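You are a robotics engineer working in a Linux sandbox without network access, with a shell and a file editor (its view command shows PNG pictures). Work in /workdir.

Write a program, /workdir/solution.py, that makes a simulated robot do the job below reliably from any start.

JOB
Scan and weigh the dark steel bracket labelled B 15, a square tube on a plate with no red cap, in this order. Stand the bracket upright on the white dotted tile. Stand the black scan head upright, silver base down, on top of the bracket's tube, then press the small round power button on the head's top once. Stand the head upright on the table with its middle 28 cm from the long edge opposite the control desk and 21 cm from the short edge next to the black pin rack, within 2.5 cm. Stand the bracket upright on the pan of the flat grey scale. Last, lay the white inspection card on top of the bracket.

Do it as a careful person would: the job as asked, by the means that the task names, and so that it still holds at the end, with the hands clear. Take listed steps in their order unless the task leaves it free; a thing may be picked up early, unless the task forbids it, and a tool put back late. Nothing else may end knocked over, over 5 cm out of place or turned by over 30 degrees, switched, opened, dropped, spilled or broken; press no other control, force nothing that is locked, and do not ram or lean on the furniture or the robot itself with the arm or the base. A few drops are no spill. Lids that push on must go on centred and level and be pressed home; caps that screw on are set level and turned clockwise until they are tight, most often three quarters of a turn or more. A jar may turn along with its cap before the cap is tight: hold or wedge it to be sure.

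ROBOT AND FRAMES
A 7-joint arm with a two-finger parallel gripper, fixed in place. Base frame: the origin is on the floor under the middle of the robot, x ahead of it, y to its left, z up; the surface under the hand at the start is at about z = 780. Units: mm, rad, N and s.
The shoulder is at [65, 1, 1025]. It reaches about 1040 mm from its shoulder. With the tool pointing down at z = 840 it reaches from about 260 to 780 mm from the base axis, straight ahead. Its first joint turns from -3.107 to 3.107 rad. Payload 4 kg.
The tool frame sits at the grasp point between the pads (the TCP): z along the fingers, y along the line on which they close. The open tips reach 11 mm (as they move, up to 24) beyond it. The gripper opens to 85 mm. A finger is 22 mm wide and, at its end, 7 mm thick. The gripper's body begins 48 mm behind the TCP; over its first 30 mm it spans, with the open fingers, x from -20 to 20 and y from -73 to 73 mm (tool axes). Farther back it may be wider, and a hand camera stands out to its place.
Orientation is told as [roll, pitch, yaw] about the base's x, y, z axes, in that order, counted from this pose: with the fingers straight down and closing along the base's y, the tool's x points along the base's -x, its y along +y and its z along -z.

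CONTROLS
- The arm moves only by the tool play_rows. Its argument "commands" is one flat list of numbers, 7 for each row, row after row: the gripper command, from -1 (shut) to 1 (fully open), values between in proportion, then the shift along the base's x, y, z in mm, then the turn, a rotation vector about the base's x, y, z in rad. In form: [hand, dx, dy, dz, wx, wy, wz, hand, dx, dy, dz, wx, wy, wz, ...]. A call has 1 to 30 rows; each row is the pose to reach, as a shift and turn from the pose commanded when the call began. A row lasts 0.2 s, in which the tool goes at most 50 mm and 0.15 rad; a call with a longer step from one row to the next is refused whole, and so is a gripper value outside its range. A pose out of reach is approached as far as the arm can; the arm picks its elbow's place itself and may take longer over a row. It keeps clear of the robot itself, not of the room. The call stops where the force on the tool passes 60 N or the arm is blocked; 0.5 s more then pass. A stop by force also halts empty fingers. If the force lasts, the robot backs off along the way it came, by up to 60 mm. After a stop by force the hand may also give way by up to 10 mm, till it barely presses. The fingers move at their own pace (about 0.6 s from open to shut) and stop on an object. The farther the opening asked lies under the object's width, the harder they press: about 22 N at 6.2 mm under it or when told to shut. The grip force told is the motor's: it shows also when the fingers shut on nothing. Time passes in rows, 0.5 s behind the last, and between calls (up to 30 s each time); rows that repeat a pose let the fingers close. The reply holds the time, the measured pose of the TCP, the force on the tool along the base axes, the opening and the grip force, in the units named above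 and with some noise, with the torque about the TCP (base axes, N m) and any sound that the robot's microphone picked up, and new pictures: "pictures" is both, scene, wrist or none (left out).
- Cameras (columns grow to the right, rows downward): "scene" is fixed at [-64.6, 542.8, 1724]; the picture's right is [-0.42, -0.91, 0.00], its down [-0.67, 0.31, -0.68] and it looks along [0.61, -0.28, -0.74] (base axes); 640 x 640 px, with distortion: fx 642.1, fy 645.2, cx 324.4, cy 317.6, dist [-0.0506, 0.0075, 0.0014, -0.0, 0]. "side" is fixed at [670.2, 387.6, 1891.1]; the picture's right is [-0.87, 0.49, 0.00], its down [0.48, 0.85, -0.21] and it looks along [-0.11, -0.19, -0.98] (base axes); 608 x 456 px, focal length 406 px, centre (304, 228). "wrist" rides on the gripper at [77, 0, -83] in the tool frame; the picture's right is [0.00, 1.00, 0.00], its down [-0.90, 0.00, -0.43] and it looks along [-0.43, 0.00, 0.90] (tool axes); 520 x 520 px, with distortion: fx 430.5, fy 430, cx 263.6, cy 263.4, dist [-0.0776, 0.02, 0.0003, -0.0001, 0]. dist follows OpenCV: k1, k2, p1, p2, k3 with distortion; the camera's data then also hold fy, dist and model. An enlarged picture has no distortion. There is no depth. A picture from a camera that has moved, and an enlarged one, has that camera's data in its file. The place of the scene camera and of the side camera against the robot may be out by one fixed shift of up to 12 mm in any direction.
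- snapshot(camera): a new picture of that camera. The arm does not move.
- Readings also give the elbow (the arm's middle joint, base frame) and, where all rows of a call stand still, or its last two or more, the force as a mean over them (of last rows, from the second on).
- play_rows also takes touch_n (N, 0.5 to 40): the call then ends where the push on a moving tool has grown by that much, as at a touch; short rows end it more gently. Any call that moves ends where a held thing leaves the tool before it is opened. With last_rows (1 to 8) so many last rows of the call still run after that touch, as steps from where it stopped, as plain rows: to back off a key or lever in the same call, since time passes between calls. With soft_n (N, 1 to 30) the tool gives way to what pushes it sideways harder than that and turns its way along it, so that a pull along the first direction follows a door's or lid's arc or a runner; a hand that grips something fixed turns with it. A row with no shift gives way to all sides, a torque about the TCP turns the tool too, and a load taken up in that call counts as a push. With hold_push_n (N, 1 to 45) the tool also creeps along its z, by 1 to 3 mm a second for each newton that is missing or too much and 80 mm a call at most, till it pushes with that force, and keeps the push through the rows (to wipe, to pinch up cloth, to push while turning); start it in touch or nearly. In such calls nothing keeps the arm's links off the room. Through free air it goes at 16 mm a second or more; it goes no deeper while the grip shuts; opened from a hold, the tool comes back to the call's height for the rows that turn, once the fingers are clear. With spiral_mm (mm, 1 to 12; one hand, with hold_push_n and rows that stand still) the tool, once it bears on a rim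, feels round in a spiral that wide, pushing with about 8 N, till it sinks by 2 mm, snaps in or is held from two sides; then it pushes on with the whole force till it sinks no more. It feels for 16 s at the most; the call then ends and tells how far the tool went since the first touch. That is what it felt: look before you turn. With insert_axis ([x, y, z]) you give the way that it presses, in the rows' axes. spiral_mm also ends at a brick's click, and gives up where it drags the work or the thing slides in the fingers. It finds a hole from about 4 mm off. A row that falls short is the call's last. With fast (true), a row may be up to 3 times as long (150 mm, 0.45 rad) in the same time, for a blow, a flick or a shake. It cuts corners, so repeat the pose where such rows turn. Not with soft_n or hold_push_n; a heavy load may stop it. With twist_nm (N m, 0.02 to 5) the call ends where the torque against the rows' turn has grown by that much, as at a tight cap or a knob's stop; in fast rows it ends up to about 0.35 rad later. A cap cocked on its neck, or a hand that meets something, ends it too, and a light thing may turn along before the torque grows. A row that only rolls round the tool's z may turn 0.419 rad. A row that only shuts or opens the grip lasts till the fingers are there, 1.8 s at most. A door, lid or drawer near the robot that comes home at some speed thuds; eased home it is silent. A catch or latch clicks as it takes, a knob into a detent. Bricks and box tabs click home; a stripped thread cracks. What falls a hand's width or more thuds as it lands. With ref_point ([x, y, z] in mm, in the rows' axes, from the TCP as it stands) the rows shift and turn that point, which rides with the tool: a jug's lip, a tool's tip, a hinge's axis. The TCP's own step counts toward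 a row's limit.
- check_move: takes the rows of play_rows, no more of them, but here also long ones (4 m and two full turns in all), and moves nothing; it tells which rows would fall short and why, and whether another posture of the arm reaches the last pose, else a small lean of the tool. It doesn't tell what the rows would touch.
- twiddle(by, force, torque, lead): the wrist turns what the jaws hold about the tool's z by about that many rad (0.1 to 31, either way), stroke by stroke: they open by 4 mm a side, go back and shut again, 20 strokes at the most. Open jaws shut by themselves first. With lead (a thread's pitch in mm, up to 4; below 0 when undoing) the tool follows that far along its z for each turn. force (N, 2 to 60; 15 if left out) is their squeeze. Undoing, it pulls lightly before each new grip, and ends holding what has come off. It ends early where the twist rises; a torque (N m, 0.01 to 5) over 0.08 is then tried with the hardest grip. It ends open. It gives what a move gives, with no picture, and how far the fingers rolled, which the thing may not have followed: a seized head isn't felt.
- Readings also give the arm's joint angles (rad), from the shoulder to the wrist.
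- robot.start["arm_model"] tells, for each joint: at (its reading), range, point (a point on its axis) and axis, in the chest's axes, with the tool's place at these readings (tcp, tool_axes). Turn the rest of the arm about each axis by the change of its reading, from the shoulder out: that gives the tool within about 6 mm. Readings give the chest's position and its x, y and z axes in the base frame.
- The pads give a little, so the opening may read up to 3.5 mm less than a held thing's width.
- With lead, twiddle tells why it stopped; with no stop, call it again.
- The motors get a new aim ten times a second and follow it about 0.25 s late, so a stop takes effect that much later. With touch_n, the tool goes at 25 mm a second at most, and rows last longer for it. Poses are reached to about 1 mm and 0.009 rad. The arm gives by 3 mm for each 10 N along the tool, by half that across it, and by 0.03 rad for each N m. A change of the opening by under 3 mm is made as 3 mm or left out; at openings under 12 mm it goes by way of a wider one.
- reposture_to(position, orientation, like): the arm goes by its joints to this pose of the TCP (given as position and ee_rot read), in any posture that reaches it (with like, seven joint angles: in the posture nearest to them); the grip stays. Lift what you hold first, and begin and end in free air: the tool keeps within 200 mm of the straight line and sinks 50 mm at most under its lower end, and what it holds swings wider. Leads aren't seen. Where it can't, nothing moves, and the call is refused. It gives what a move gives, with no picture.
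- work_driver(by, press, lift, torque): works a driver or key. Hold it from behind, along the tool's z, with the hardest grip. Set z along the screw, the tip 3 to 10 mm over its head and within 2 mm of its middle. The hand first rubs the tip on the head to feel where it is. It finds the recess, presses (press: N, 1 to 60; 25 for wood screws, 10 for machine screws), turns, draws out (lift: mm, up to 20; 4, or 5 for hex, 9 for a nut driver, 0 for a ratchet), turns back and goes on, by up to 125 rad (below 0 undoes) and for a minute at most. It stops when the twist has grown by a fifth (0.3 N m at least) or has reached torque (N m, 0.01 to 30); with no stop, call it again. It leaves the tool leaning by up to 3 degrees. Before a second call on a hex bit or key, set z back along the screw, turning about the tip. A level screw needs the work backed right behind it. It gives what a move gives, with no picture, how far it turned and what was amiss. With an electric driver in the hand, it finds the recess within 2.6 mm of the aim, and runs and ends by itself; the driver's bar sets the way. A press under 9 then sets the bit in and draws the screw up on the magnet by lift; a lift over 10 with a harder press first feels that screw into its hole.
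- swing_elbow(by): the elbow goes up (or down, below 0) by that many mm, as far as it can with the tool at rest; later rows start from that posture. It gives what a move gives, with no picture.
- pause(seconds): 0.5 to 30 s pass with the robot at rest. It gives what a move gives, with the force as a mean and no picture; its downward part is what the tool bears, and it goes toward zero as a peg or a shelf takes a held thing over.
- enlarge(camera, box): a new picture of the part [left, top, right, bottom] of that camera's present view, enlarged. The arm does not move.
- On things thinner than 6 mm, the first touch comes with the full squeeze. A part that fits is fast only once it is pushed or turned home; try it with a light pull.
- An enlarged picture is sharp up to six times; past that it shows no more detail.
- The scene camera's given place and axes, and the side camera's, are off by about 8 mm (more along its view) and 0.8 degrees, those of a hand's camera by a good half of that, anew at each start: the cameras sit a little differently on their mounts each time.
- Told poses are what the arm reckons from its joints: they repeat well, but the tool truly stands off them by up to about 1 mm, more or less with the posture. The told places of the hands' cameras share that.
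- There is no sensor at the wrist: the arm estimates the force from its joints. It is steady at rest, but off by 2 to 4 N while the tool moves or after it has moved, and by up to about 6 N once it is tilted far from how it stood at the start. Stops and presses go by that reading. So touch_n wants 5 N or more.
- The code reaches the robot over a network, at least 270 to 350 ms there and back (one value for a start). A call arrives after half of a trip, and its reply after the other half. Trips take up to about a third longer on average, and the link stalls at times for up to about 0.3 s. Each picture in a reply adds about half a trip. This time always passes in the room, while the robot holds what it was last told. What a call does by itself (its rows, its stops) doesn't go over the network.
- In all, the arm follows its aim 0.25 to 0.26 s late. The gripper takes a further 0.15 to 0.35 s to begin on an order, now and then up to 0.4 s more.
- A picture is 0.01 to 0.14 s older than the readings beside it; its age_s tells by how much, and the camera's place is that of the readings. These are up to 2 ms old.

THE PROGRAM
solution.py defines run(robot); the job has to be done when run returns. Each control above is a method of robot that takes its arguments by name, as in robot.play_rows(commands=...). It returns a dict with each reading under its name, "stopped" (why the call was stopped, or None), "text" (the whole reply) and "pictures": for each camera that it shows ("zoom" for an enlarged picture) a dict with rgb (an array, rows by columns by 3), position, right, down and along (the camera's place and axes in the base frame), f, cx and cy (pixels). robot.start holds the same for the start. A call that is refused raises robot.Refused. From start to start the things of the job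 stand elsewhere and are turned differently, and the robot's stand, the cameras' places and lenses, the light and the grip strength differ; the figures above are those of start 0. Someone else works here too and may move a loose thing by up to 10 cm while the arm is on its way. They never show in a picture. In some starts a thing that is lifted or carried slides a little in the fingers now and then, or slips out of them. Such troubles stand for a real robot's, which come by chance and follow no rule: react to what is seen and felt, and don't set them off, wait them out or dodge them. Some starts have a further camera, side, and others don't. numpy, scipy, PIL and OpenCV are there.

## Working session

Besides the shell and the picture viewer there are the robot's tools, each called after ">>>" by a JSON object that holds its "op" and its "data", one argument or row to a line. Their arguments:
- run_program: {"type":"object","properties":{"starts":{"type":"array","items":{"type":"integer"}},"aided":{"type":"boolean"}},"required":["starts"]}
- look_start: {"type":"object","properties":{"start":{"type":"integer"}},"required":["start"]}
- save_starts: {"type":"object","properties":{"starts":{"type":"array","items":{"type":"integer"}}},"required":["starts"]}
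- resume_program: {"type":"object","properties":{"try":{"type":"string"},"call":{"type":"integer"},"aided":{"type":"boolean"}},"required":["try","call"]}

Start 0 reads:
time_s: 0.0
position: [375.7, -23.9, 1132.8]
ee_rot: [-0.002, 0.0, -0.002]
wrist_force: [0.0, 0.0, 0.0]
ft_torque: [0.0, 0.0, 0.0]
opening: 85.3
finger_force: 0.1
joint angles: [1.794, -0.503, 1.222, 1.604, 0.475, 1.707, 2.594]
elbow: [113.0, -190.2, 1396.0]
chest position: [0.0, -0.0, 1024.8]
chest axes: [[1.0, -0.0004, 0.0], [0.0004, 1.0, 0.0], [0.0, 0.0, 1.0]]
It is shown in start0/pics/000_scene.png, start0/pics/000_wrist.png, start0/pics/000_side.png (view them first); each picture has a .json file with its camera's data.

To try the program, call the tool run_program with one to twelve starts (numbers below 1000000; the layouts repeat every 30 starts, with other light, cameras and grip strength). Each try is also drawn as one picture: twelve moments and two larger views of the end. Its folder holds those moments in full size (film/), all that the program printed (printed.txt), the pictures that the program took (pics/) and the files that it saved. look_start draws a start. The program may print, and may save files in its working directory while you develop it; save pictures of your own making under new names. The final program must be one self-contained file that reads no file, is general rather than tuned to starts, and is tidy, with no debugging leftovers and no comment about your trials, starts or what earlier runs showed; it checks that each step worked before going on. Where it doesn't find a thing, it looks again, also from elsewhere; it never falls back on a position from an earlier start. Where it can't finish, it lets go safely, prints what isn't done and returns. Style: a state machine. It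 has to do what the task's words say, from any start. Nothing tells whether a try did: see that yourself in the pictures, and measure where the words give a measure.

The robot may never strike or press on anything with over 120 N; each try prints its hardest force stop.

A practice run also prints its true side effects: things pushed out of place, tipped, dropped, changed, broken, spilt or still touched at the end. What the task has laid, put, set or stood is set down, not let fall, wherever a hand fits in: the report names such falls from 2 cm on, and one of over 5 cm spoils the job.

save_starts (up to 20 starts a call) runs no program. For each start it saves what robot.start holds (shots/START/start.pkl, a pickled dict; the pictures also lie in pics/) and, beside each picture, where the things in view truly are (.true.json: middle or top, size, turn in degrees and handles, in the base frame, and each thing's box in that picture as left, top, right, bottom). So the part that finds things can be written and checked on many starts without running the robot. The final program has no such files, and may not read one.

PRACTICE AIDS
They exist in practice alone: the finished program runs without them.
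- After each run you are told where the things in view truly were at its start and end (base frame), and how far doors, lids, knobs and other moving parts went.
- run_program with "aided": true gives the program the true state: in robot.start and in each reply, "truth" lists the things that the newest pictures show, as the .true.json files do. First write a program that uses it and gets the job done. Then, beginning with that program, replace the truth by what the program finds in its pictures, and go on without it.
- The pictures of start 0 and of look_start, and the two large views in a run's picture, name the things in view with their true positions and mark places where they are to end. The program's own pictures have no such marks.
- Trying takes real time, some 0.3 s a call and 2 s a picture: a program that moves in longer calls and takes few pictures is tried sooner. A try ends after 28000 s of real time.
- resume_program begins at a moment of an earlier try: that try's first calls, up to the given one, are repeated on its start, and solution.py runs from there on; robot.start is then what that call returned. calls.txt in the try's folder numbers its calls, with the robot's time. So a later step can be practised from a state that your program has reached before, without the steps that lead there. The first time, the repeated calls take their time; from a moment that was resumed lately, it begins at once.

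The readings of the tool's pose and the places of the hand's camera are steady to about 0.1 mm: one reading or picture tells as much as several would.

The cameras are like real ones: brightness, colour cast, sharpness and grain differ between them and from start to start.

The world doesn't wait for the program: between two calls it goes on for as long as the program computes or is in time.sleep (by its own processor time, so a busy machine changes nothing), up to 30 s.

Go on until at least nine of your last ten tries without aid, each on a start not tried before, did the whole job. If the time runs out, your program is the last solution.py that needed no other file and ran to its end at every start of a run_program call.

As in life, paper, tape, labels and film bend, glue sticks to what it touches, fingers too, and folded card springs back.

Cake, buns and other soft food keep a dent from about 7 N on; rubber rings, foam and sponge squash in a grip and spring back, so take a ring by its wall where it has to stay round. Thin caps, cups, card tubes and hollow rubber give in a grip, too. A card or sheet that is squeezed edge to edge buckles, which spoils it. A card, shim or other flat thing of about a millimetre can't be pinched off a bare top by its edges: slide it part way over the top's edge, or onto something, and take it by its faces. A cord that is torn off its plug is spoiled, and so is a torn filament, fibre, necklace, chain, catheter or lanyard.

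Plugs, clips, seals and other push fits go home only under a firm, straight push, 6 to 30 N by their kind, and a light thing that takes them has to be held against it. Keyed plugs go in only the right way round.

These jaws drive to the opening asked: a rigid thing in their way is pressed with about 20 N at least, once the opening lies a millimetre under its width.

```bash
cd /workdir; ls -laR . | head -50; cat start0/pics/*.json; nproc; free -g; python3 -V; pip list 2>/dev/null
```

```text
.:
total 16
drwxr-xr-x  4 agent agent 4096 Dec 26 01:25 .
drwxr-xr-x 22 root  root  4096 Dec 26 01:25 ..
drwxr-xr-x  2 agent agent 4096 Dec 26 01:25 pics
drwxr-xr-x  3 agent agent 4096 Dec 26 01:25 start0

./pics:
total 8
drwxr-xr-x 2 agent agent 4096 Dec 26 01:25 .
drwxr-xr-x 4 agent agent 4096 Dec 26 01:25 ..

./start0:
total 12
drwxr-xr-x 3 agent agent 4096 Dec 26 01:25 .
drwxr-xr-x 4 agent agent 4096 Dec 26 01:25 ..
drwxr-xr-x 2 agent agent 4096 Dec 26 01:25 pics

./start0/pics:
total 1448
drwxr-xr-x 2 agent agent   4096 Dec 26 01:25 .
drwxr-xr-x 3 agent agent   4096 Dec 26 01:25 ..
-rw-r--r-- 1 agent agent    273 Jan  1  1970 000_scene.json
-rw-r--r-- 1 agent agent 654344 Jan  1  1970 000_scene.png
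-rw-r--r-- 1 agent agent    196 Jan  1  1970 000_side.json
-rw-r--r-- 1 agent agent 476321 Jan  1  1970 000_side.png
-rw-r--r-- 1 agent agent    268 Jan  1  1970 000_wrist.json
-rw-r--r-- 1 agent agent 327297 Jan  1  1970 000_wrist.png
{"position": [-64.6, 542.8, 1724.0], "right": [-0.4196, -0.9077, 0.0], "down": [-0.6697, 0.3095, -0.6751], "along": [0.6128, -0.2832, -0.7377], "f": 642.1, "cx": 324.4, "cy": 317.6, "fy": 645.2, "dist": [-0.0506, 0.0075, 0.0014, -0.0, 0], "model": "radial", "age_s": 0.099}{"position": [670.2, 387.6, 1891.1], "right": [-0.8713, 0.4907, 0.0], "down": [0.4793, 0.8511, -0.2144], "along": [-0.1052, -0.1868, -0.9768], "f": 406.3, "cx": 304.0, "cy": 228.0, "age_s": 0.068}{"position": [298.9, -23.6, 1216.1], "right": [0.0012, 1.0, -0.0022], "down": [0.9028, -0.0002, 0.43], "along": [0.43, -0.0025, -0.9028], "f": 430.5, "cx": 263.6, "cy": 263.4, "fy": 430.0, "dist": [-0.0776, 0.02, 0.0003, -0.0001, 0], "model": "radial", "age_s": 0.033}2
               total        used        free      shared  buff/cache   available
Mem:               3           0           3           0           0           3
Swap:              0           0           0
Python 3.13.15
```

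View /workdir/start0/pics/000_scene.png

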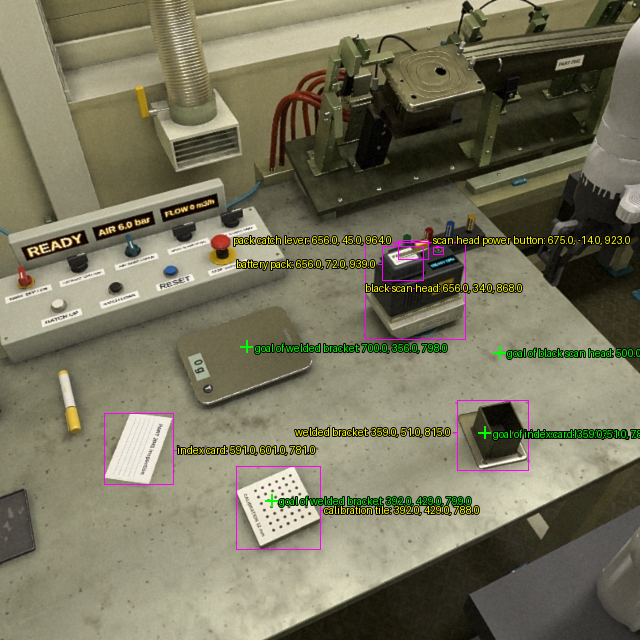

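View /workdir/start0/pics/000_wrist.png

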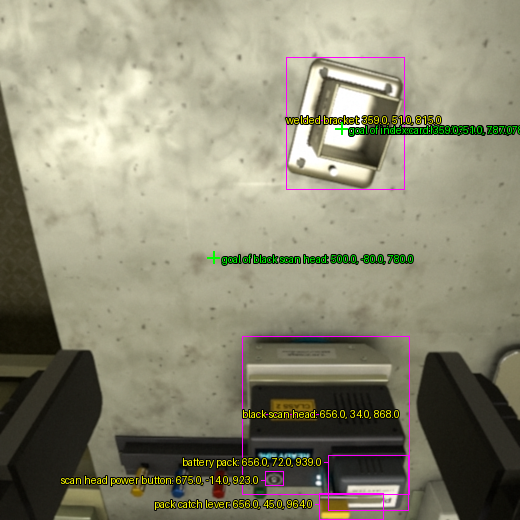

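View /workdir/start0/pics/000_side.png

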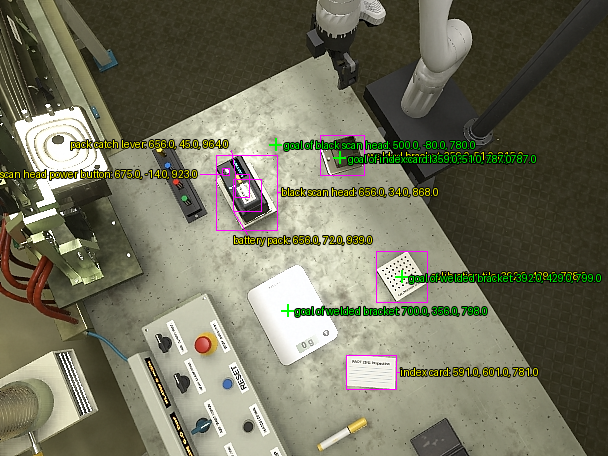

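>>> {"op": "save_starts", "data": {
  "starts": [0,1,2,3,4,5,6,7,8,9,10,11,12,13,14,15,16,17,18,19]
}}

```text
shots/0: start.pkl, pics/000_scene.true.json, pics/000_wrist.true.json, pics/000_side.true.json
shots/1: start.pkl, pics/000_scene.true.json, pics/000_wrist.true.json, pics/000_side.true.json
shots/2: start.pkl, pics/000_scene.true.json, pics/000_wrist.true.json, pics/000_side.true.json
shots/3: start.pkl, pics/000_scene.true.json, pics/000_wrist.true.json, pics/000_side.true.json
shots/4: start.pkl, pics/000_scene.true.json, pics/000_wrist.true.json, pics/000_side.true.json
shots/5: start.pkl, pics/000_scene.true.json, pics/000_wrist.true.json, pics/000_side.true.json
shots/6: start.pkl, pics/000_scene.true.json, pics/000_wrist.true.json, pics/000_side.true.json
shots/7: start.pkl, pics/000_scene.true.json, pics/000_wrist.true.json, pics/000_side.true.json
shots/8: start.pkl, pics/000_scene.true.json, pics/000_wrist.true.json, pics/000_side.true.json
shots/9: start.pkl, pics/000_scene.true.json, pics/000_wrist.true.json, pics/000_side.true.json
shots/10: start.pkl, pics/000_scene.true.json, pics/000_wrist.true.json, pics/000_side.true.json
shots/11: start.pkl, pics/000_scene.true.json, pics/000_wrist.true.json, pics/000_side.true.json
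shots/12: start.pkl, pics/000_scene.true.json, pics/000_wrist.true.json, pics/000_side.true.json
shots/13: start.pkl, pics/000_scene.true.json, pics/000_wrist.true.json, pics/000_side.true.json
shots/14: start.pkl, pics/000_scene.true.json, pics/000_wrist.true.json, pics/000_side.true.json
shots/15: start.pkl, pics/000_scene.true.json, pics/000_wrist.true.json, pics/000_side.true.json
shots/16: start.pkl, pics/000_scene.true.json, pics/000_wrist.true.json, pics/000_side.true.json
shots/17: start.pkl, pics/000_scene.true.json, pics/000_wrist.true.json, pics/000_side.true.json
shots/18: start.pkl, pics/000_scene.true.json, pics/000_wrist.true.json, pics/000_side.true.json
shots/19: start.pkl, pics/000_scene.true.json, pics/000_wrist.true.json, pics/000_side.true.json
```

```bash
cd /workdir; ls -R shots/0 shots/1; cat shots/0/pics/000_scene.true.json; echo; python3 -c "
import pickle
d=pickle.load(open('shots/0/start.pkl','rb'))
for k,v in d.items():
    if k=='pictures':
        for c,p in v.items(): print(c,{a:(b if a!='rgb' else b.shape) for a,b in p.items()})
    else: print(k,v)
"; python3 -c "import cv2,scipy,numpy,PIL;print(cv2.__version__,scipy.__version__,numpy.__version__,PIL.__version__)"; python3 -c "import matplotlib"; python3 -c "import torch"; python3 -c "import sklearn"; which gcc
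```

```text
shots/0:
pics
start.pkl

shots/0/pics:
000_scene.json
000_scene.png
000_scene.true.json
000_side.json
000_side.png
000_side.true.json
000_wrist.json
000_wrist.png
000_wrist.true.json

shots/1:
pics
start.pkl

shots/1/pics:
000_scene.json
000_scene.png
000_scene.true.json
000_side.json
000_side.png
000_side.true.json
000_wrist.json
000_wrist.png
000_wrist.true.json
{"time_s": 0.0, "things": [{"name": "welded bracket", "centre": [359.0, 51.0, 815.0], "size": [108.0, 88.0, 70.0], "yaw": -12.0, "tilt": 0, "foot_top_z": [780.0, 850.0], "box": [457, 400, 528, 470]}, {"name": "calibration tile", "centre": [392.0, 429.0, 788.0], "size": [100.0, 100.0, 16.0], "yaw": -178.0, "tilt": 0, "foot_top_z": [780.0, 796.0], "box": [236, 466, 320, 549]}, {"name": "black scan head", "centre": [656.0, 34.0, 868.0], "size": [163.0, 108.0, 177.0], "yaw": -90.0, "tilt": 0, "foot_top_z": [780.0, 957.0], "box": [365, 242, 465, 339]}, {"name": "scan head power button", "centre": [675.0, -14.0, 923.0], "handles": [[675.0, -14.0, 924.0]], "moves": "slides", "axis": [0.0, 0.0, -1.0], "now": -0.0, "shut_open": [0.0, 2.0], "box": [433, 247, 443, 254]}, {"name": "welding table top", "top": [665.0, 390.0, 780.0], "size": [360.0, 1280.0], "yaw": 180.0}, {"name": "parts scale pan", "top": [700.0, 356.0, 798.0], "size": [146.0, 140.0], "yaw": 180.0}, {"name": "index card", "centre": [591.0, 601.0, 781.0], "size": [127.0, 76.0, 2.0], "yaw": 147.0, "tilt": 0, "foot_top_z": [780.0, 782.0], "box": [104, 413, 173, 484]}, {"name": "pack catch lever", "centre": [656.0, 45.0, 964.0], "handles": [[656.0, 36.0, 969.0]], "moves": "turns", "axis": [0.0, 0.0, 1.0], "pivot": [656.0, 33.0, 959.0], "now": 0.0, "shut_open": [0.0, 90.0], "box": [398, 240, 428, 259]}, {"name": "battery pack", "centre": [656.0, 72.0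, 939.0], "size": [65.0, 46.0, 34.0], "yaw": -90.0, "tilt": 0, "foot_top_z": [922.0, 956.0], "box": [382, 246, 423, 280]}]}
stopped None
text time_s: 0.0
position: [375.7, -23.9, 1132.8]
ee_rot: [-0.002, 0.0, -0.002]
wrist_force: [0.0, 0.0, 0.0]
ft_torque: [0.0, 0.0, 0.0]
opening: 85.3
finger_force: 0.1
joint angles: [1.794, -0.503, 1.222, 1.604, 0.475, 1.707, 2.594]
elbow: [113.0, -190.2, 1396.0]
chest position: [0.0, -0.0, 1024.8]
chest axes: [[1.0, -0.0004, 0.0], [0.0004, 1.0, 0.0], [0.0, 0.0, 1.0]]
time_s 0.0
position [375.7, -23.9, 1132.8]
ee_rot [-0.002, 0.0, -0.002]
wrist_force [0.0, 0.0, 0.0]
ft_torque [0.0, 0.0, 0.0]
opening 85.3
finger_force 0.1
joint angles [1.794, -0.503, 1.222, 1.604, 0.475, 1.707, 2.594]
elbow [113.0, -190.2, 1396.0]
chest position [0.0, -0.0, 1024.8]
chest axes [[1.0, -0.0004, 0.0], [0.0004, 1.0, 0.0], [0.0, 0.0, 1.0]]
scene {'position': array([ -64.6,  542.8, 1724. ]), 'right': array([-0.4196, -0.9077,  0.    ]), 'down': array([-0.6697,  0.3095, -0.6751]), 'along': array([ 0.6128, -0.2832, -0.7377]), 'f': 642.1, 'cx': 324.4, 'cy': 317.6, 'fy': 645.2, 'dist': array([-0.0506,  0.0075,  0.0014, -0.    ,  0.    ]), 'model': 'radial', 'age_s': 0.099, 'rgb': (640, 640, 3)}
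wrist {'position': array([ 298.9,  -23.6, 1216.1]), 'right': array([ 0.0012,  1.    , -0.0022]), 'down': array([ 9.028e-01, -2.000e-04,  4.300e-01]), 'along': array([ 0.43  , -0.0025, -0.9028]), 'f': 430.5, 'cx': 263.6, 'cy': 263.4, 'fy': 430.0, 'dist': array([-0.0776,  0.02  ,  0.0003, -0.0001,  0.    ]), 'model': 'radial', 'age_s': 0.033, 'rgb': (520, 520, 3)}
side {'position': array([ 670.2,  387.6, 1891.1]), 'right': array([-0.8713,  0.4907,  0.    ]), 'down': array([ 0.4793,  0.8511, -0.2144]), 'along': array([-0.1052, -0.1868, -0.9768]), 'f': 406.3, 'cx': 304.0, 'cy': 228.0, 'age_s': 0.068, 'rgb': (456, 608, 3)}
arm_model {'at': [1.79367, -0.50231, 1.22121, 1.60326, 0.47543, 1.70763, 2.59391], 'range': [[-3.05433, 3.05433], [-2.19911, 2.19911], [-3.05433, 3.05433], [0.03491, 2.53073], [-3.05433, 3.05433], [-2.04204, 2.04204], [-3.05433, 3.05433]], 'point': [[60.0, 0.0, -128.4], [65.2, 1.2, 0.0], [93.8, -96.2, 184.4], [112.9, -190.3, 371.7], [286.0, -78.2, 403.0], [375.5, -23.5, 417.4], [375.5, -23.5, 250.0]], 'axis': [[0.0, 0.0, 1.0], [-0.9753, -0.221, 0.0], [-0.1064, 0.4695, -0.8765], [-0.5161, 0.7274, 0.4523], [-0.846, -0.5155, -0.1363], [-0.5202, 0.8541, -0.0014], [-0.0007, 0.0012, 1.0]], 'slides': [False, False, False, False, False, False, False], 'tcp': [375.6, -23.7, 107.9], 'tool_axes': [[-1.0, 0.0007, -0.0007], [0.0007, 1.0, -0.0012], [0.0007, -0.0012, -1.0]]}
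4.12.0 1.16.1 2.3.5 12.3.0Traceback (most recent call last):
  File "<string>", line 1, in <module>
    import matplotlib
ModuleNotFoundError: No module named 'matplotlib'
Traceback (most recent call last):
  File "<string>", line 1, in <module>
    import torch
ModuleNotFoundError: No module named 'torch'
Traceback (most recent call last):
  File "<string>", line 1, in <module>
    import sklearn
ModuleNotFoundError: No module named 'sklearn'
which: no gcc in (/usr/local/sbin:/usr/local/bin:/usr/sbin:/usr/bin:/sbin:/bin)
```

>>> {"op": "save_starts", "data": {
  "starts": [20,21,22,23,24,25,26,27,28,29]
}}

```text
shots/20: start.pkl, pics/000_scene.true.json, pics/000_wrist.true.json, pics/000_side.true.json
shots/21: start.pkl, pics/000_scene.true.json, pics/000_wrist.true.json, pics/000_side.true.json
shots/22: start.pkl, pics/000_scene.true.json, pics/000_wrist.true.json, pics/000_side.true.json
shots/23: start.pkl, pics/000_scene.true.json, pics/000_wrist.true.json, pics/000_side.true.json
shots/24: start.pkl, pics/000_scene.true.json, pics/000_wrist.true.json, pics/000_side.true.json
shots/25: start.pkl, pics/000_scene.true.json, pics/000_wrist.true.json, pics/000_side.true.json
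shots/26: start.pkl, pics/000_scene.true.json, pics/000_wrist.true.json, pics/000_side.true.json
shots/27: start.pkl, pics/000_scene.true.json, pics/000_wrist.true.json, pics/000_side.true.json
shots/28: start.pkl, pics/000_scene.true.json, pics/000_wrist.true.json, pics/000_side.true.json
shots/29: start.pkl, pics/000_scene.true.json, pics/000_wrist.true.json, pics/000_side.true.json
```

```bash
cd /workdir; mkdir -p dev v; cat > dev/sheet.py <<'E'
import pickle,numpy as np,cv2,sys,json
def load(s): return pickle.load(open(f'/workdir/shots/{s}/start.pkl','rb'))
if __name__=='__main__':
    for cam in ['scene','wrist']:
      for k in range(5):
        ims=[]
        for s in range(k*6,k*6+6):
            im=load(s)['pictures'][cam]['rgb'][:,:,::-1].copy()
            cv2.putText(im,str(s),(5,25),0,0.9,(0,0,255),2)
            ims.append(im)
        cv2.imwrite(f'v/sheet_{cam}{k}.png',np.vstack([np.hstack(ims[:3]),np.hstack(ims[3:])]))
    for s in range(30):
        d=load(s)
        print(s,d['position'],d['ee_rot'],d['chest position'],list(d['pictures']),d['pictures']['scene']['position'],d['pictures']['scene']['along'],d['pictures']['scene']['f'],d['pictures']['wrist']['f'])
    for s in range(30):
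        t={}
        for c in ['scene','wrist','side']:
            try:
                for x in json.load(open(f'shots/{s}/pics/000_{c}.true.json'))['things']: t[x['name']]=x
            except FileNotFoundError: pass
        print(s)
        for n,x in t.items(): print('   ',n,x.get('centre',x.get('top')),x.get('size'),x.get('yaw'))
E
python3 dev/sheet.py
```

```text
0 [375.7, -23.9, 1132.8] [-0.002, 0.0, -0.002] [0.0, -0.0, 1024.8] ['scene', 'wrist', 'side'] [ -64.6  542.8 1724. ] [ 0.6128 -0.2832 -0.7377] 642.1 430.5
1 [348.7, 141.5, 1158.2] [0.0, 0.0, -0.002] [0.1, -0.1, 1024.8] ['scene', 'wrist', 'side'] [ -50.9  610.5 1673.2] [ 0.586  -0.5005 -0.6372] 553.0 430.5
2 [376.6, -1.0, 1131.3] [0.0, -0.002, 0.0] [0.1, -0.0, 1024.7] ['scene', 'wrist', 'side'] [ -64.9 -517.4 1908. ] [ 0.4639  0.452  -0.7619] 810.0 430.5
3 [373.2, 51.6, 1192.9] [0.0, -0.002, -0.002] [-0.1, -0.0, 1024.8] ['scene', 'wrist', 'side'] [ 134.   826.6 1428.2] [ 0.3761 -0.7641 -0.5242] 582.9 430.5
4 [377.0, -0.1, 1140.0] [0.0, -0.002, 0.0] [0.0, -0.1, 1024.7] ['scene', 'wrist', 'side'] [-110.6  671.4 1665.9] [ 0.6375 -0.3506 -0.686 ] 625.1 430.5
5 [362.1, 100.2, 1178.1] [0.002, 0.0, 0.0] [-0.0, -0.0, 1024.8] ['scene', 'wrist', 'side'] [  26.3  502.  1631.5] [ 0.4913 -0.4473 -0.7473] 654.3 430.5
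6 [402.1, 177.6, 1128.7] [0.0, 0.0, 0.0] [0.0, 0.2, 1024.9] ['scene', 'wrist', 'side'] [-265.6  965.1 1733. ] [ 0.5738 -0.5889 -0.5691] 765.7 430.5
7 [353.9, 293.8, 1154.0] [0.0, 0.0, 0.0] [0.1, -0.3, 1024.8] ['scene', 'wrist', 'side'] [ 105.1  772.6 1567. ] [ 0.4126 -0.6403 -0.6479] 607.7 430.5
8 [251.0, 281.0, 1180.7] [0.002, -0.002, 0.0] [-0.1, -0.0, 1024.9] ['scene', 'wrist', 'side'] [ 240.2  744.6 1606.1] [ 0.4183 -0.5723 -0.7053] 576.8 430.5
9 [308.0, 216.5, 1208.5] [0.0, 0.0, -0.001] [-0.1, -0.1, 1024.8] ['scene', 'wrist', 'side'] [ 206.5 -458.9 1682.3] [ 0.259   0.5044 -0.8237] 655.9 430.5
10 [375.4, 19.3, 1155.5] [0.002, 0.0, -0.002] [0.0, 0.1, 1024.8] ['scene', 'wrist', 'side'] [-172.4  656.6 1459.2] [ 0.7021 -0.4958 -0.5112] 670.1 430.5
11 [340.3, 160.8, 1193.5] [0.0, 0.0, -0.002] [-0.2, 0.1, 1024.8] ['scene', 'wrist', 'side'] [-211.3  768.2 1441.3] [ 0.7373 -0.4621 -0.4928] 615.6 430.5
12 [114.6, 358.0, 1105.7] [-0.002, 0.0, 0.0] [-0.0, -0.0, 1024.7] ['scene', 'wrist', 'side'] [ -59.4 1002.4 1505.4] [ 0.5284 -0.6451 -0.552 ] 578.6 430.5
13 [246.7, 284.2, 1148.2] [0.0, 0.0, -0.002] [-0.1, -0.0, 1024.9] ['scene', 'wrist', 'side'] [ 197.2 -324.3 1696.8] [ 0.4285  0.4693 -0.7721] 764.3 430.5
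14 [431.5, 159.3, 1120.9] [0.002, 0.002, 0.0] [-0.1, -0.1, 1024.8] ['scene', 'wrist', 'side'] [  31.1 -391.4 1562.5] [ 0.5026  0.4739 -0.723 ] 632.2 430.5
15 [222.4, 303.5, 1190.8] [0.0, 0.0, -0.002] [0.1, 0.0, 1024.7] ['scene', 'wrist', 'side'] [ 171.7  859.8 1633.7] [ 0.3129 -0.6488 -0.6936] 588.0 430.5
16 [370.7, -66.5, 1174.6] [-0.002, 0.002, 0.0] [0.1, -0.0, 1024.9] ['scene', 'wrist', 'side'] [-228.   846.1 1901.9] [ 0.5351 -0.4927 -0.6862] 755.8 430.5
17 [340.7, 159.5, 1199.6] [0.0, 0.001, 0.0] [0.0, 0.1, 1024.8] ['scene', 'wrist', 'side'] [-104.7  924.1 1835.8] [ 0.3975 -0.6185 -0.6778] 804.0 430.5
18 [376.6, -3.9, 1197.3] [0.002, 0.0, -0.004] [0.1, 0.1, 1024.7] ['scene', 'wrist', 'side'] [ 169.8  922.1 1532.1] [ 0.3531 -0.7128 -0.606 ] 597.0 430.5
19 [451.9, -84.8, 1106.4] [0.0, 0.0, 0.0] [0.1, 0.1, 1024.6] ['scene', 'wrist', 'side'] [ -65.2  857.5 1501. ] [ 0.6103 -0.5728 -0.5473] 680.4 430.5
20 [495.3, 226.3, 1116.5] [0.0, 0.0, -0.002] [0.1, 0.0, 1024.8] ['scene', 'wrist', 'side'] [ 102.9  976.9 1874.8] [ 0.3384 -0.6197 -0.7082] 764.4 430.5
21 [376.0, 16.4, 1130.8] [0.0, 0.0, -0.002] [0.0, 0.1, 1025.0] ['scene', 'wrist', 'side'] [  56.6  683.  1560.5] [ 0.4044 -0.6142 -0.6776] 598.0 430.5
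22 [357.2, 118.7, 1192.2] [0.0, 0.0, 0.0] [-0.1, -0.1, 1024.8] ['scene', 'wrist', 'side'] [-148.   511.2 1562.1] [ 0.6767 -0.3853 -0.6274] 532.4 430.5
23 [367.0, 277.1, 1153.8] [0.0, -0.002, -0.002] [-0.2, -0.0, 1024.8] ['scene', 'wrist', 'side'] [ 241.6 -480.6 1451.5] [ 0.2691  0.7579 -0.5943] 523.5 430.5
24 [257.5, 274.5, 1150.7] [0.002, 0.0, -0.002] [0.1, -0.0, 1024.7] ['scene', 'wrist', 'side'] [ 200.4 -361.7 1659.9] [ 0.3331  0.4953 -0.8023] 697.9 430.5
25 [481.2, -33.7, 1085.5] [-0.002, -0.001, -0.002] [-0.0, 0.0, 1024.9] ['scene', 'wrist', 'side'] [-151.6 1035.4 1831.5] [ 0.4676 -0.614  -0.636 ] 710.9 430.5
26 [276.0, 256.4, 1114.1] [0.0, 0.0, -0.002] [-0.1, 0.2, 1024.7] ['scene', 'wrist', 'side'] [  89.8  829.5 1978.8] [ 0.3559 -0.4858 -0.7983] 794.8 430.5
27 [309.7, -214.3, 1190.1] [0.0, 0.0, -0.002] [-0.1, -0.1, 1024.9] ['scene', 'wrist', 'side'] [ -38.3  672.9 1650.2] [ 0.563  -0.48   -0.6728] 512.2 430.5
28 [256.5, 275.0, 1120.0] [0.0, 0.0, 0.0] [0.0, 0.0, 1024.9] ['scene', 'wrist', 'side'] [ -26.9  882.8 1949.7] [ 0.4638 -0.5108 -0.7239] 761.6 430.5
29 [432.5, -59.2, 1085.5] [0.0, -0.002, 0.0] [-0.1, 0.2, 1024.7] ['scene', 'wrist', 'side'] [ -11.2  844.2 1567.5] [ 0.3739 -0.6797 -0.631 ] 612.8 430.5
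0
    welded bracket [359.0, 51.0, 815.0] [108.0, 88.0, 70.0] -12.0
    calibration tile [392.0, 429.0, 788.0] [100.0, 100.0, 16.0] -178.0
    black scan head [656.0, 34.0, 868.0] [163.0, 108.0, 177.0] -90.0
    scan head power button [675.0, -14.0, 923.0] None None
    welding table top [665.0, 390.0, 780.0] [360.0, 1280.0] 180.0
    parts scale pan [700.0, 356.0, 798.0] [146.0, 140.0] 180.0
    index card [591.0, 601.0, 781.0] [127.0, 76.0, 2.0] 147.0
    pack catch lever [656.0, 45.0, 964.0] None None
    battery pack [656.0, 72.0, 939.0] [65.0, 46.0, 34.0] -90.0
1
    welded bracket [344.0, 61.0, 815.0] [108.0, 88.0, 70.0] -143.0
    calibration tile [576.0, 48.0, 788.0] [100.0, 100.0, 16.0] -163.0
    black scan head [788.0, -83.0, 868.0] [163.0, 108.0, 177.0] -90.0
    scan head power button [807.0, -131.0, 923.0] None None
    welding table top [665.0, 190.0, 780.0] [360.0, 1280.0] 180.0
    parts scale pan [700.0, 242.0, 798.0] [146.0, 140.0] 180.0
    index card [664.0, 489.0, 781.0] [127.0, 76.0, 2.0] 32.0
2
    welded bracket [305.0, 55.0, 815.0] [108.0, 88.0, 70.0] 114.0
    calibration tile [521.0, 180.0, 788.0] [100.0, 100.0, 16.0] 94.0
    black scan head [716.0, -22.0, 868.0] [163.0, 108.0, 177.0] -90.0
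    scan head power button [735.0, -70.0, 923.0] None None
    welding table top [665.0, 340.0, 780.0] [360.0, 1280.0] 180.0
    parts scale pan [700.0, 186.0, 798.0] [146.0, 140.0] 180.0
    index card [562.0, 502.0, 781.0] [127.0, 76.0, 2.0] 144.0
    pack catch lever [716.0, -11.0, 964.0] None None
    battery pack [716.0, 16.0, 939.0] [65.0, 46.0, 34.0] -90.0
3
    welded bracket [385.0, 89.0, 815.0] [108.0, 88.0, 70.0] -62.0
    calibration tile [371.0, 249.0, 788.0] [100.0, 100.0, 16.0] 146.0
    black scan head [783.0, 103.0, 868.0] [163.0, 108.0, 177.0] -90.0
    scan head power button [802.0, 55.0, 923.0] None None
    welding table top [715.0, 390.0, 780.0] [360.0, 1280.0] 180.0
    parts scale pan [711.0, 312.0, 798.0] [146.0, 140.0] 180.0
    index card [535.0, 412.0, 781.0] [127.0, 76.0, 2.0] 99.0
4
    welded bracket [299.0, 145.0, 815.0] [108.0, 88.0, 70.0] 13.0
    calibration tile [507.0, 312.0, 788.0] [100.0, 100.0, 16.0] 33.0
    black scan head [725.0, 114.0, 868.0] [163.0, 108.0, 177.0] -90.0
    scan head power button [744.0, 66.0, 923.0] None None
    welding table top [615.0, 390.0, 780.0] [360.0, 1280.0] 180.0
    parts scale pan [696.0, 312.0, 798.0] [146.0, 140.0] 180.0
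    index card [465.0, 688.0, 781.0] [127.0, 76.0, 2.0] 146.0
    pack catch lever [725.0, 125.0, 964.0] None None
    battery pack [725.0, 152.0, 939.0] [65.0, 46.0, 34.0] -90.0
5
    welded bracket [508.0, -88.0, 815.0] [108.0, 88.0, 70.0] 111.0
    calibration tile [266.0, 182.0, 788.0] [100.0, 100.0, 16.0] -100.0
    black scan head [583.0, 101.0, 868.0] [163.0, 108.0, 177.0] -90.0
    scan head power button [602.0, 53.0, 923.0] None None
    welding table top [665.0, 390.0, 780.0] [360.0, 1280.0] 180.0
    parts scale pan [648.0, 312.0, 798.0] [146.0, 140.0] 180.0
    index card [478.0, 289.0, 781.0] [127.0, 76.0, 2.0] -13.0
    pack catch lever [583.0, 112.0, 964.0] None None
    battery pack [583.0, 139.0, 939.0] [65.0, 46.0, 34.0] -90.0
6
    welded bracket [404.0, 55.0, 815.0] [108.0, 88.0, 70.0] -135.0
    calibration tile [342.0, 301.0, 788.0] [100.0, 100.0, 16.0] -33.0
    black scan head [579.0, 78.0, 868.0] [163.0, 108.0, 177.0] -90.0
    scan head power button [598.0, 30.0, 923.0] None None
    welding table top [715.0, 440.0, 780.0] [360.0, 1280.0] 180.0
    parts scale pan [634.0, 362.0, 798.0] [146.0, 140.0] 180.0
    index card [604.0, 552.0, 781.0] [127.0, 76.0, 2.0] -180.0
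    pack catch lever [579.0, 89.0, 964.0] None None
    battery pack [579.0, 116.0, 939.0] [65.0, 46.0, 34.0] -90.0
7
    welded bracket [427.0, 69.0, 815.0] [108.0, 88.0, 70.0] -40.0
    calibration tile [508.0, 288.0, 788.0] [100.0, 100.0, 16.0] 63.0
    black scan head [666.0, 82.0, 868.0] [163.0, 108.0, 177.0] -90.0
    scan head power button [685.0, 34.0, 923.0] None None
    welding table top [665.0, 440.0, 780.0] [360.0, 1280.0] 180.0
    parts scale pan [700.0, 291.0, 798.0] [146.0, 140.0] 180.0
    index card [562.0, 515.0, 781.0] [127.0, 76.0, 2.0] 49.0
    battery pack [666.0, 120.0, 939.0] [65.0, 46.0, 34.0] -90.0
    pack catch lever [666.0, 93.0, 964.0] None None
8
    welded bracket [556.0, -40.0, 815.0] [108.0, 88.0, 70.0] 19.0
    calibration tile [504.0, 488.0, 788.0] [100.0, 100.0, 16.0] -21.0
    black scan head [747.0, -5.0, 868.0] [163.0, 108.0, 177.0] -90.0
    scan head power button [766.0, -53.0, 923.0] None None
    welding table top [715.0, 390.0, 780.0] [360.0, 1280.0] 180.0
    parts scale pan [750.0, 379.0, 798.0] [146.0, 140.0] 180.0
    index card [576.0, 308.0, 781.0] [127.0, 76.0, 2.0] -24.0
9
    welded bracket [349.0, -174.0, 815.0] [108.0, 88.0, 70.0] -166.0
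    calibration tile [439.0, 423.0, 788.0] [100.0, 100.0, 16.0] 105.0
    black scan head [662.0, 10.0, 868.0] [163.0, 108.0, 177.0] -90.0
    scan head power button [681.0, -38.0, 923.0] None None
    welding table top [665.0, 390.0, 780.0] [360.0, 1280.0] 180.0
    parts scale pan [700.0, 230.0, 798.0] [146.0, 140.0] 180.0
    index card [543.0, 603.0, 781.0] [127.0, 76.0, 2.0] 113.0
10
    welded bracket [365.0, -81.0, 815.0] [108.0, 88.0, 70.0] 108.0
    calibration tile [291.0, 159.0, 788.0] [100.0, 100.0, 16.0] 84.0
    black scan head [656.0, 68.0, 868.0] [163.0, 108.0, 177.0] -90.0
    scan head power button [675.0, 20.0, 923.0] None None
    welding table top [665.0, 340.0, 780.0] [360.0, 1280.0] 180.0
    parts scale pan [627.0, 262.0, 798.0] [146.0, 140.0] 180.0
    index card [494.0, 475.0, 781.0] [127.0, 76.0, 2.0] -140.0
    pack catch lever [656.0, 79.0, 964.0] None None
    battery pack [656.0, 106.0, 939.0] [65.0, 46.0, 34.0] -90.0
11
    welded bracket [326.0, 108.0, 815.0] [108.0, 88.0, 70.0] 35.0
    calibration tile [332.0, 254.0, 788.0] [100.0, 100.0, 16.0] -159.0
    black scan head [606.0, 88.0, 868.0] [163.0, 108.0, 177.0] -90.0
    scan head power button [625.0, 40.0, 923.0] None None
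    welding table top [665.0, 440.0, 780.0] [360.0, 1280.0] 180.0
    parts scale pan [700.0, 449.0, 798.0] [146.0, 140.0] 180.0
    index card [479.0, 646.0, 781.0] [127.0, 76.0, 2.0] -140.0
    pack catch lever [606.0, 99.0, 964.0] None None
    battery pack [606.0, 126.0, 939.0] [65.0, 46.0, 34.0] -90.0
12
    welded bracket [306.0, 407.0, 815.0] [108.0, 88.0, 70.0] 16.0
    calibration tile [457.0, 321.0, 788.0] [100.0, 100.0, 16.0] -46.0
    black scan head [718.0, 88.0, 868.0] [163.0, 108.0, 177.0] -90.0
    scan head power button [737.0, 40.0, 923.0] None None
    welding table top [665.0, 440.0, 780.0] [360.0, 1280.0] 180.0
    parts scale pan [700.0, 484.0, 798.0] [146.0, 140.0] 180.0
    index card [477.0, 758.0, 781.0] [127.0, 76.0, 2.0] -29.0
13
    welded bracket [347.0, 203.0, 815.0] [108.0, 88.0, 70.0] 170.0
    calibration tile [510.0, 113.0, 788.0] [100.0, 100.0, 16.0] 68.0
    black scan head [734.0, -8.0, 868.0] [163.0, 108.0, 177.0] -90.0
    scan head power button [753.0, -56.0, 923.0] None None
    welding table top [715.0, 390.0, 780.0] [360.0, 1280.0] 180.0
    parts scale pan [750.0, 250.0, 798.0] [146.0, 140.0] 180.0
    index card [537.0, 340.0, 781.0] [127.0, 76.0, 2.0] 24.0
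14
    welded bracket [328.0, -86.0, 815.0] [108.0, 88.0, 70.0] -85.0
    calibration tile [383.0, 247.0, 788.0] [100.0, 100.0, 16.0] 179.0
    black scan head [685.0, -7.0, 868.0] [163.0, 108.0, 177.0] -90.0
    scan head power button [704.0, -56.0, 923.0] None None
    welding table top [715.0, 340.0, 780.0] [360.0, 1280.0] -180.0
    parts scale pan [652.0, 262.0, 798.0] [146.0, 140.0] -180.0
    index card [527.0, 505.0, 781.0] [127.0, 76.0, 2.0] 69.0
    pack catch lever [685.0, 3.0, 964.0] None None
    battery pack [685.0, 31.0, 939.0] [65.0, 46.0, 34.0] -90.0
    parts scale [652.0, 280.0, 789.0] [170.0, 220.0, 18.0] -180.0
    parts scale tare button [597.0, 366.0, 799.0] None None
15
    welded bracket [357.0, 186.0, 815.0] [108.0, 88.0, 70.0] -81.0
    calibration tile [382.0, 366.0, 788.0] [100.0, 100.0, 16.0] -47.0
    black scan head [754.0, 163.0, 868.0] [163.0, 108.0, 177.0] -90.0
    scan head power button [773.0, 115.0, 923.0] None None
    welding table top [715.0, 440.0, 780.0] [360.0, 1280.0] 180.0
    parts scale pan [633.0, 362.0, 798.0] [146.0, 140.0] 180.0
    index card [611.0, 594.0, 781.0] [127.0, 76.0, 2.0] -159.0
16
    welded bracket [323.0, 150.0, 815.0] [108.0, 88.0, 70.0] -44.0
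    calibration tile [391.0, 413.0, 788.0] [100.0, 100.0, 16.0] 153.0
    black scan head [683.0, 108.0, 868.0] [163.0, 108.0, 177.0] -90.0
    scan head power button [702.0, 60.0, 923.0] None None
    welding table top [665.0, 440.0, 780.0] [360.0, 1280.0] 180.0
    parts scale pan [669.0, 362.0, 798.0] [146.0, 140.0] 180.0
    index card [540.0, 579.0, 781.0] [127.0, 76.0, 2.0] -65.0
    pack catch lever [683.0, 119.0, 964.0] None None
    battery pack [683.0, 146.0, 939.0] [65.0, 46.0, 34.0] -90.0
17
    welded bracket [366.0, 29.0, 815.0] [108.0, 88.0, 70.0] -107.0
    calibration tile [378.0, 245.0, 788.0] [100.0, 100.0, 16.0] -93.0
    black scan head [679.0, 5.0, 868.0] [163.0, 108.0, 177.0] -90.0
    scan head power button [698.0, -43.0, 923.0] None None
    welding table top [615.0, 340.0, 780.0] [360.0, 1280.0] -180.0
    parts scale pan [546.0, 262.0, 798.0] [146.0, 140.0] -180.0
    index card [451.0, 500.0, 781.0] [127.0, 76.0, 2.0] 99.0
    pack catch lever [679.0, 16.0, 964.0] None None
    battery pack [679.0, 43.0, 939.0] [65.0, 46.0, 34.0] -90.0
18
    welded bracket [428.0, 46.0, 815.0] [108.0, 88.0, 70.0] -159.0
    calibration tile [336.0, 303.0, 788.0] [100.0, 100.0, 16.0] -41.0
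    black scan head [758.0, 155.0, 868.0] [163.0, 108.0, 177.0] -90.0
    scan head power button [777.0, 107.0, 923.0] None None
    welding table top [665.0, 390.0, 780.0] [360.0, 1280.0] 180.0
    parts scale pan [700.0, 358.0, 798.0] [146.0, 140.0] 180.0
    index card [621.0, 603.0, 781.0] [127.0, 76.0, 2.0] 8.0
19
    welded bracket [354.0, 35.0, 815.0] [108.0, 88.0, 70.0] -2.0
    calibration tile [270.0, 284.0, 788.0] [100.0, 100.0, 16.0] 56.0
    black scan head [611.0, 180.0, 868.0] [163.0, 108.0, 177.0] -90.0
    scan head power button [630.0, 132.0, 923.0] None None
    welding table top [665.0, 390.0, 780.0] [360.0, 1280.0] 180.0
    parts scale pan [700.0, 378.0, 798.0] [146.0, 140.0] 180.0
    index card [544.0, 598.0, 781.0] [127.0, 76.0, 2.0] 137.0
    pack catch lever [611.0, 191.0, 964.0] None None
    battery pack [611.0, 218.0, 939.0] [65.0, 46.0, 34.0] -90.0
20
    welded bracket [504.0, 135.0, 815.0] [108.0, 88.0, 70.0] 19.0
    calibration tile [508.0, 439.0, 788.0] [100.0, 100.0, 16.0] -115.0
    black scan head [773.0, -10.0, 868.0] [163.0, 108.0, 177.0] -90.0
    scan head power button [792.0, -58.0, 923.0] None None
    welding table top [715.0, 340.0, 780.0] [360.0, 1280.0] 180.0
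    parts scale pan [698.0, 262.0, 798.0] [146.0, 140.0] 180.0
    index card [566.0, 563.0, 781.0] [127.0, 76.0, 2.0] 8.0
    parts scale tare button [643.0, 366.0, 799.0] None None
    battery pack [773.0, 28.0, 939.0] [65.0, 46.0, 34.0] -90.0
    parts scale [698.0, 280.0, 789.0] [170.0, 220.0, 18.0] 180.0
    pack catch lever [773.0, 1.0, 964.0] None None
21
    welded bracket [432.0, -99.0, 815.0] [108.0, 88.0, 70.0] -63.0
    calibration tile [439.0, 190.0, 788.0] [100.0, 100.0, 16.0] 108.0
    black scan head [586.0, 5.0, 868.0] [163.0, 108.0, 177.0] -90.0
    scan head power button [605.0, -43.0, 923.0] None None
    welding table top [615.0, 390.0, 780.0] [360.0, 1280.0] 180.0
    parts scale pan [650.0, 224.0, 798.0] [146.0, 140.0] 180.0
    index card [457.0, 472.0, 781.0] [127.0, 76.0, 2.0] -158.0
    pack catch lever [586.0, 16.0, 964.0] None None
    battery pack [586.0, 43.0, 939.0] [65.0, 46.0, 34.0] -90.0
22
    welded bracket [435.0, -26.0, 815.0] [108.0, 88.0, 70.0] -26.0
    calibration tile [474.0, 317.0, 788.0] [100.0, 100.0, 16.0] -125.0
    black scan head [640.0, 188.0, 868.0] [163.0, 108.0, 177.0] -90.0
    scan head power button [659.0, 140.0, 923.0] None None
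    welding table top [665.0, 390.0, 780.0] [360.0, 1280.0] 180.0
    parts scale pan [700.0, 409.0, 798.0] [146.0, 140.0] 180.0
    index card [518.0, 528.0, 781.0] [127.0, 76.0, 2.0] 44.0
    pack catch lever [640.0, 199.0, 964.0] None None
    battery pack [640.0, 226.0, 939.0] [65.0, 46.0, 34.0] -90.0
23
    welded bracket [363.0, 22.0, 815.0] [108.0, 88.0, 70.0] 114.0
    calibration tile [551.0, 358.0, 788.0] [100.0, 100.0, 16.0] -32.0
    black scan head [753.0, 98.0, 868.0] [163.0, 108.0, 177.0] -90.0
    scan head power button [772.0, 50.0, 923.0] None None
    welding table top [715.0, 440.0, 780.0] [360.0, 1280.0] 180.0
    parts scale pan [750.0, 328.0, 798.0] [146.0, 140.0] 180.0
    index card [654.0, 587.0, 781.0] [127.0, 76.0, 2.0] 8.0
24
    welded bracket [430.0, -73.0, 815.0] [108.0, 88.0, 70.0] 2.0
    calibration tile [390.0, 173.0, 788.0] [100.0, 100.0, 16.0] 123.0
    black scan head [643.0, 62.0, 868.0] [163.0, 108.0, 177.0] -90.0
    scan head power button [662.0, 14.0, 923.0] None None
    welding table top [615.0, 390.0, 780.0] [360.0, 1280.0] 180.0
    parts scale pan [697.0, 312.0, 798.0] [146.0, 140.0] 180.0
    index card [555.0, 276.0, 781.0] [127.0, 76.0, 2.0] 87.0
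25
    welded bracket [349.0, 55.0, 815.0] [108.0, 88.0, 70.0] -105.0
    calibration tile [341.0, 413.0, 788.0] [100.0, 100.0, 16.0] -43.0
    black scan head [648.0, 94.0, 868.0] [163.0, 108.0, 177.0] -90.0
    scan head power button [667.0, 45.0, 923.0] None None
    welding table top [715.0, 390.0, 780.0] [360.0, 1280.0] -180.0
    parts scale pan [718.0, 312.0, 798.0] [146.0, 140.0] -180.0
    index card [657.0, 563.0, 781.0] [127.0, 76.0, 2.0] -27.0
    pack catch lever [648.0, 104.0, 964.0] None None
    battery pack [648.0, 132.0, 939.0] [65.0, 46.0, 34.0] -90.0
26
    welded bracket [482.0, 89.0, 815.0] [108.0, 88.0, 70.0] 35.0
    calibration tile [505.0, 537.0, 788.0] [100.0, 100.0, 16.0] 110.0
    black scan head [762.0, 145.0, 868.0] [163.0, 108.0, 177.0] -90.0
    scan head power button [781.0, 97.0, 923.0] None None
    welding table top [715.0, 440.0, 780.0] [360.0, 1280.0] 180.0
    parts scale pan [750.0, 450.0, 798.0] [146.0, 140.0] 180.0
    index card [507.0, 360.0, 781.0] [127.0, 76.0, 2.0] 177.0
27
    welded bracket [610.0, -125.0, 815.0] [108.0, 88.0, 70.0] 25.0
    calibration tile [543.0, 189.0, 788.0] [100.0, 100.0, 16.0] -178.0
    black scan head [818.0, 42.0, 868.0] [163.0, 108.0, 177.0] -90.0
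    scan head power button [837.0, -6.0, 923.0] None None
    welding table top [715.0, 340.0, 780.0] [360.0, 1280.0] 180.0
    parts scale pan [696.0, 262.0, 798.0] [146.0, 140.0] 180.0
    index card [560.0, 633.0, 781.0] [127.0, 76.0, 2.0] -53.0
28
    welded bracket [461.0, 117.0, 815.0] [108.0, 88.0, 70.0] 165.0
    calibration tile [383.0, 366.0, 788.0] [100.0, 100.0, 16.0] 35.0
    black scan head [753.0, 15.0, 868.0] [163.0, 108.0, 177.0] -90.0
    scan head power button [772.0, -33.0, 923.0] None None
    welding table top [715.0, 390.0, 780.0] [360.0, 1280.0] 180.0
    parts scale pan [797.0, 312.0, 798.0] [146.0, 140.0] 180.0
    index card [652.0, 606.0, 781.0] [127.0, 76.0, 2.0] 29.0
29
    welded bracket [293.0, -30.0, 815.0] [108.0, 88.0, 70.0] 119.0
    calibration tile [263.0, 337.0, 788.0] [100.0, 100.0, 16.0] 14.0
    black scan head [612.0, 39.0, 868.0] [163.0, 108.0, 177.0] -90.0
    scan head power button [631.0, -9.0, 923.0] None None
    welding table top [615.0, 390.0, 780.0] [360.0, 1280.0] 180.0
    parts scale pan [534.0, 312.0, 798.0] [146.0, 140.0] 180.0
    index card [440.0, 568.0, 781.0] [127.0, 76.0, 2.0] -175.0
    pack catch lever [612.0, 50.0, 964.0] None None
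    battery pack [612.0, 77.0, 939.0] [65.0, 46.0, 34.0] -90.0
    large go gauge pin [755.0, -30.0, 817.0] [18.0, 16.0, 66.0] 180.0
    large no-go gauge pin [755.0, -84.0, 817.0] [18.0, 16.0, 66.0] -160.0
    medium go gauge pin [755.0, -137.0, 817.0] [18.0, 16.0, 66.0] -140.0
    small go gauge pin [755.0, -190.0, 817.0] [18.0, 16.0, 66.0] -120.0
```

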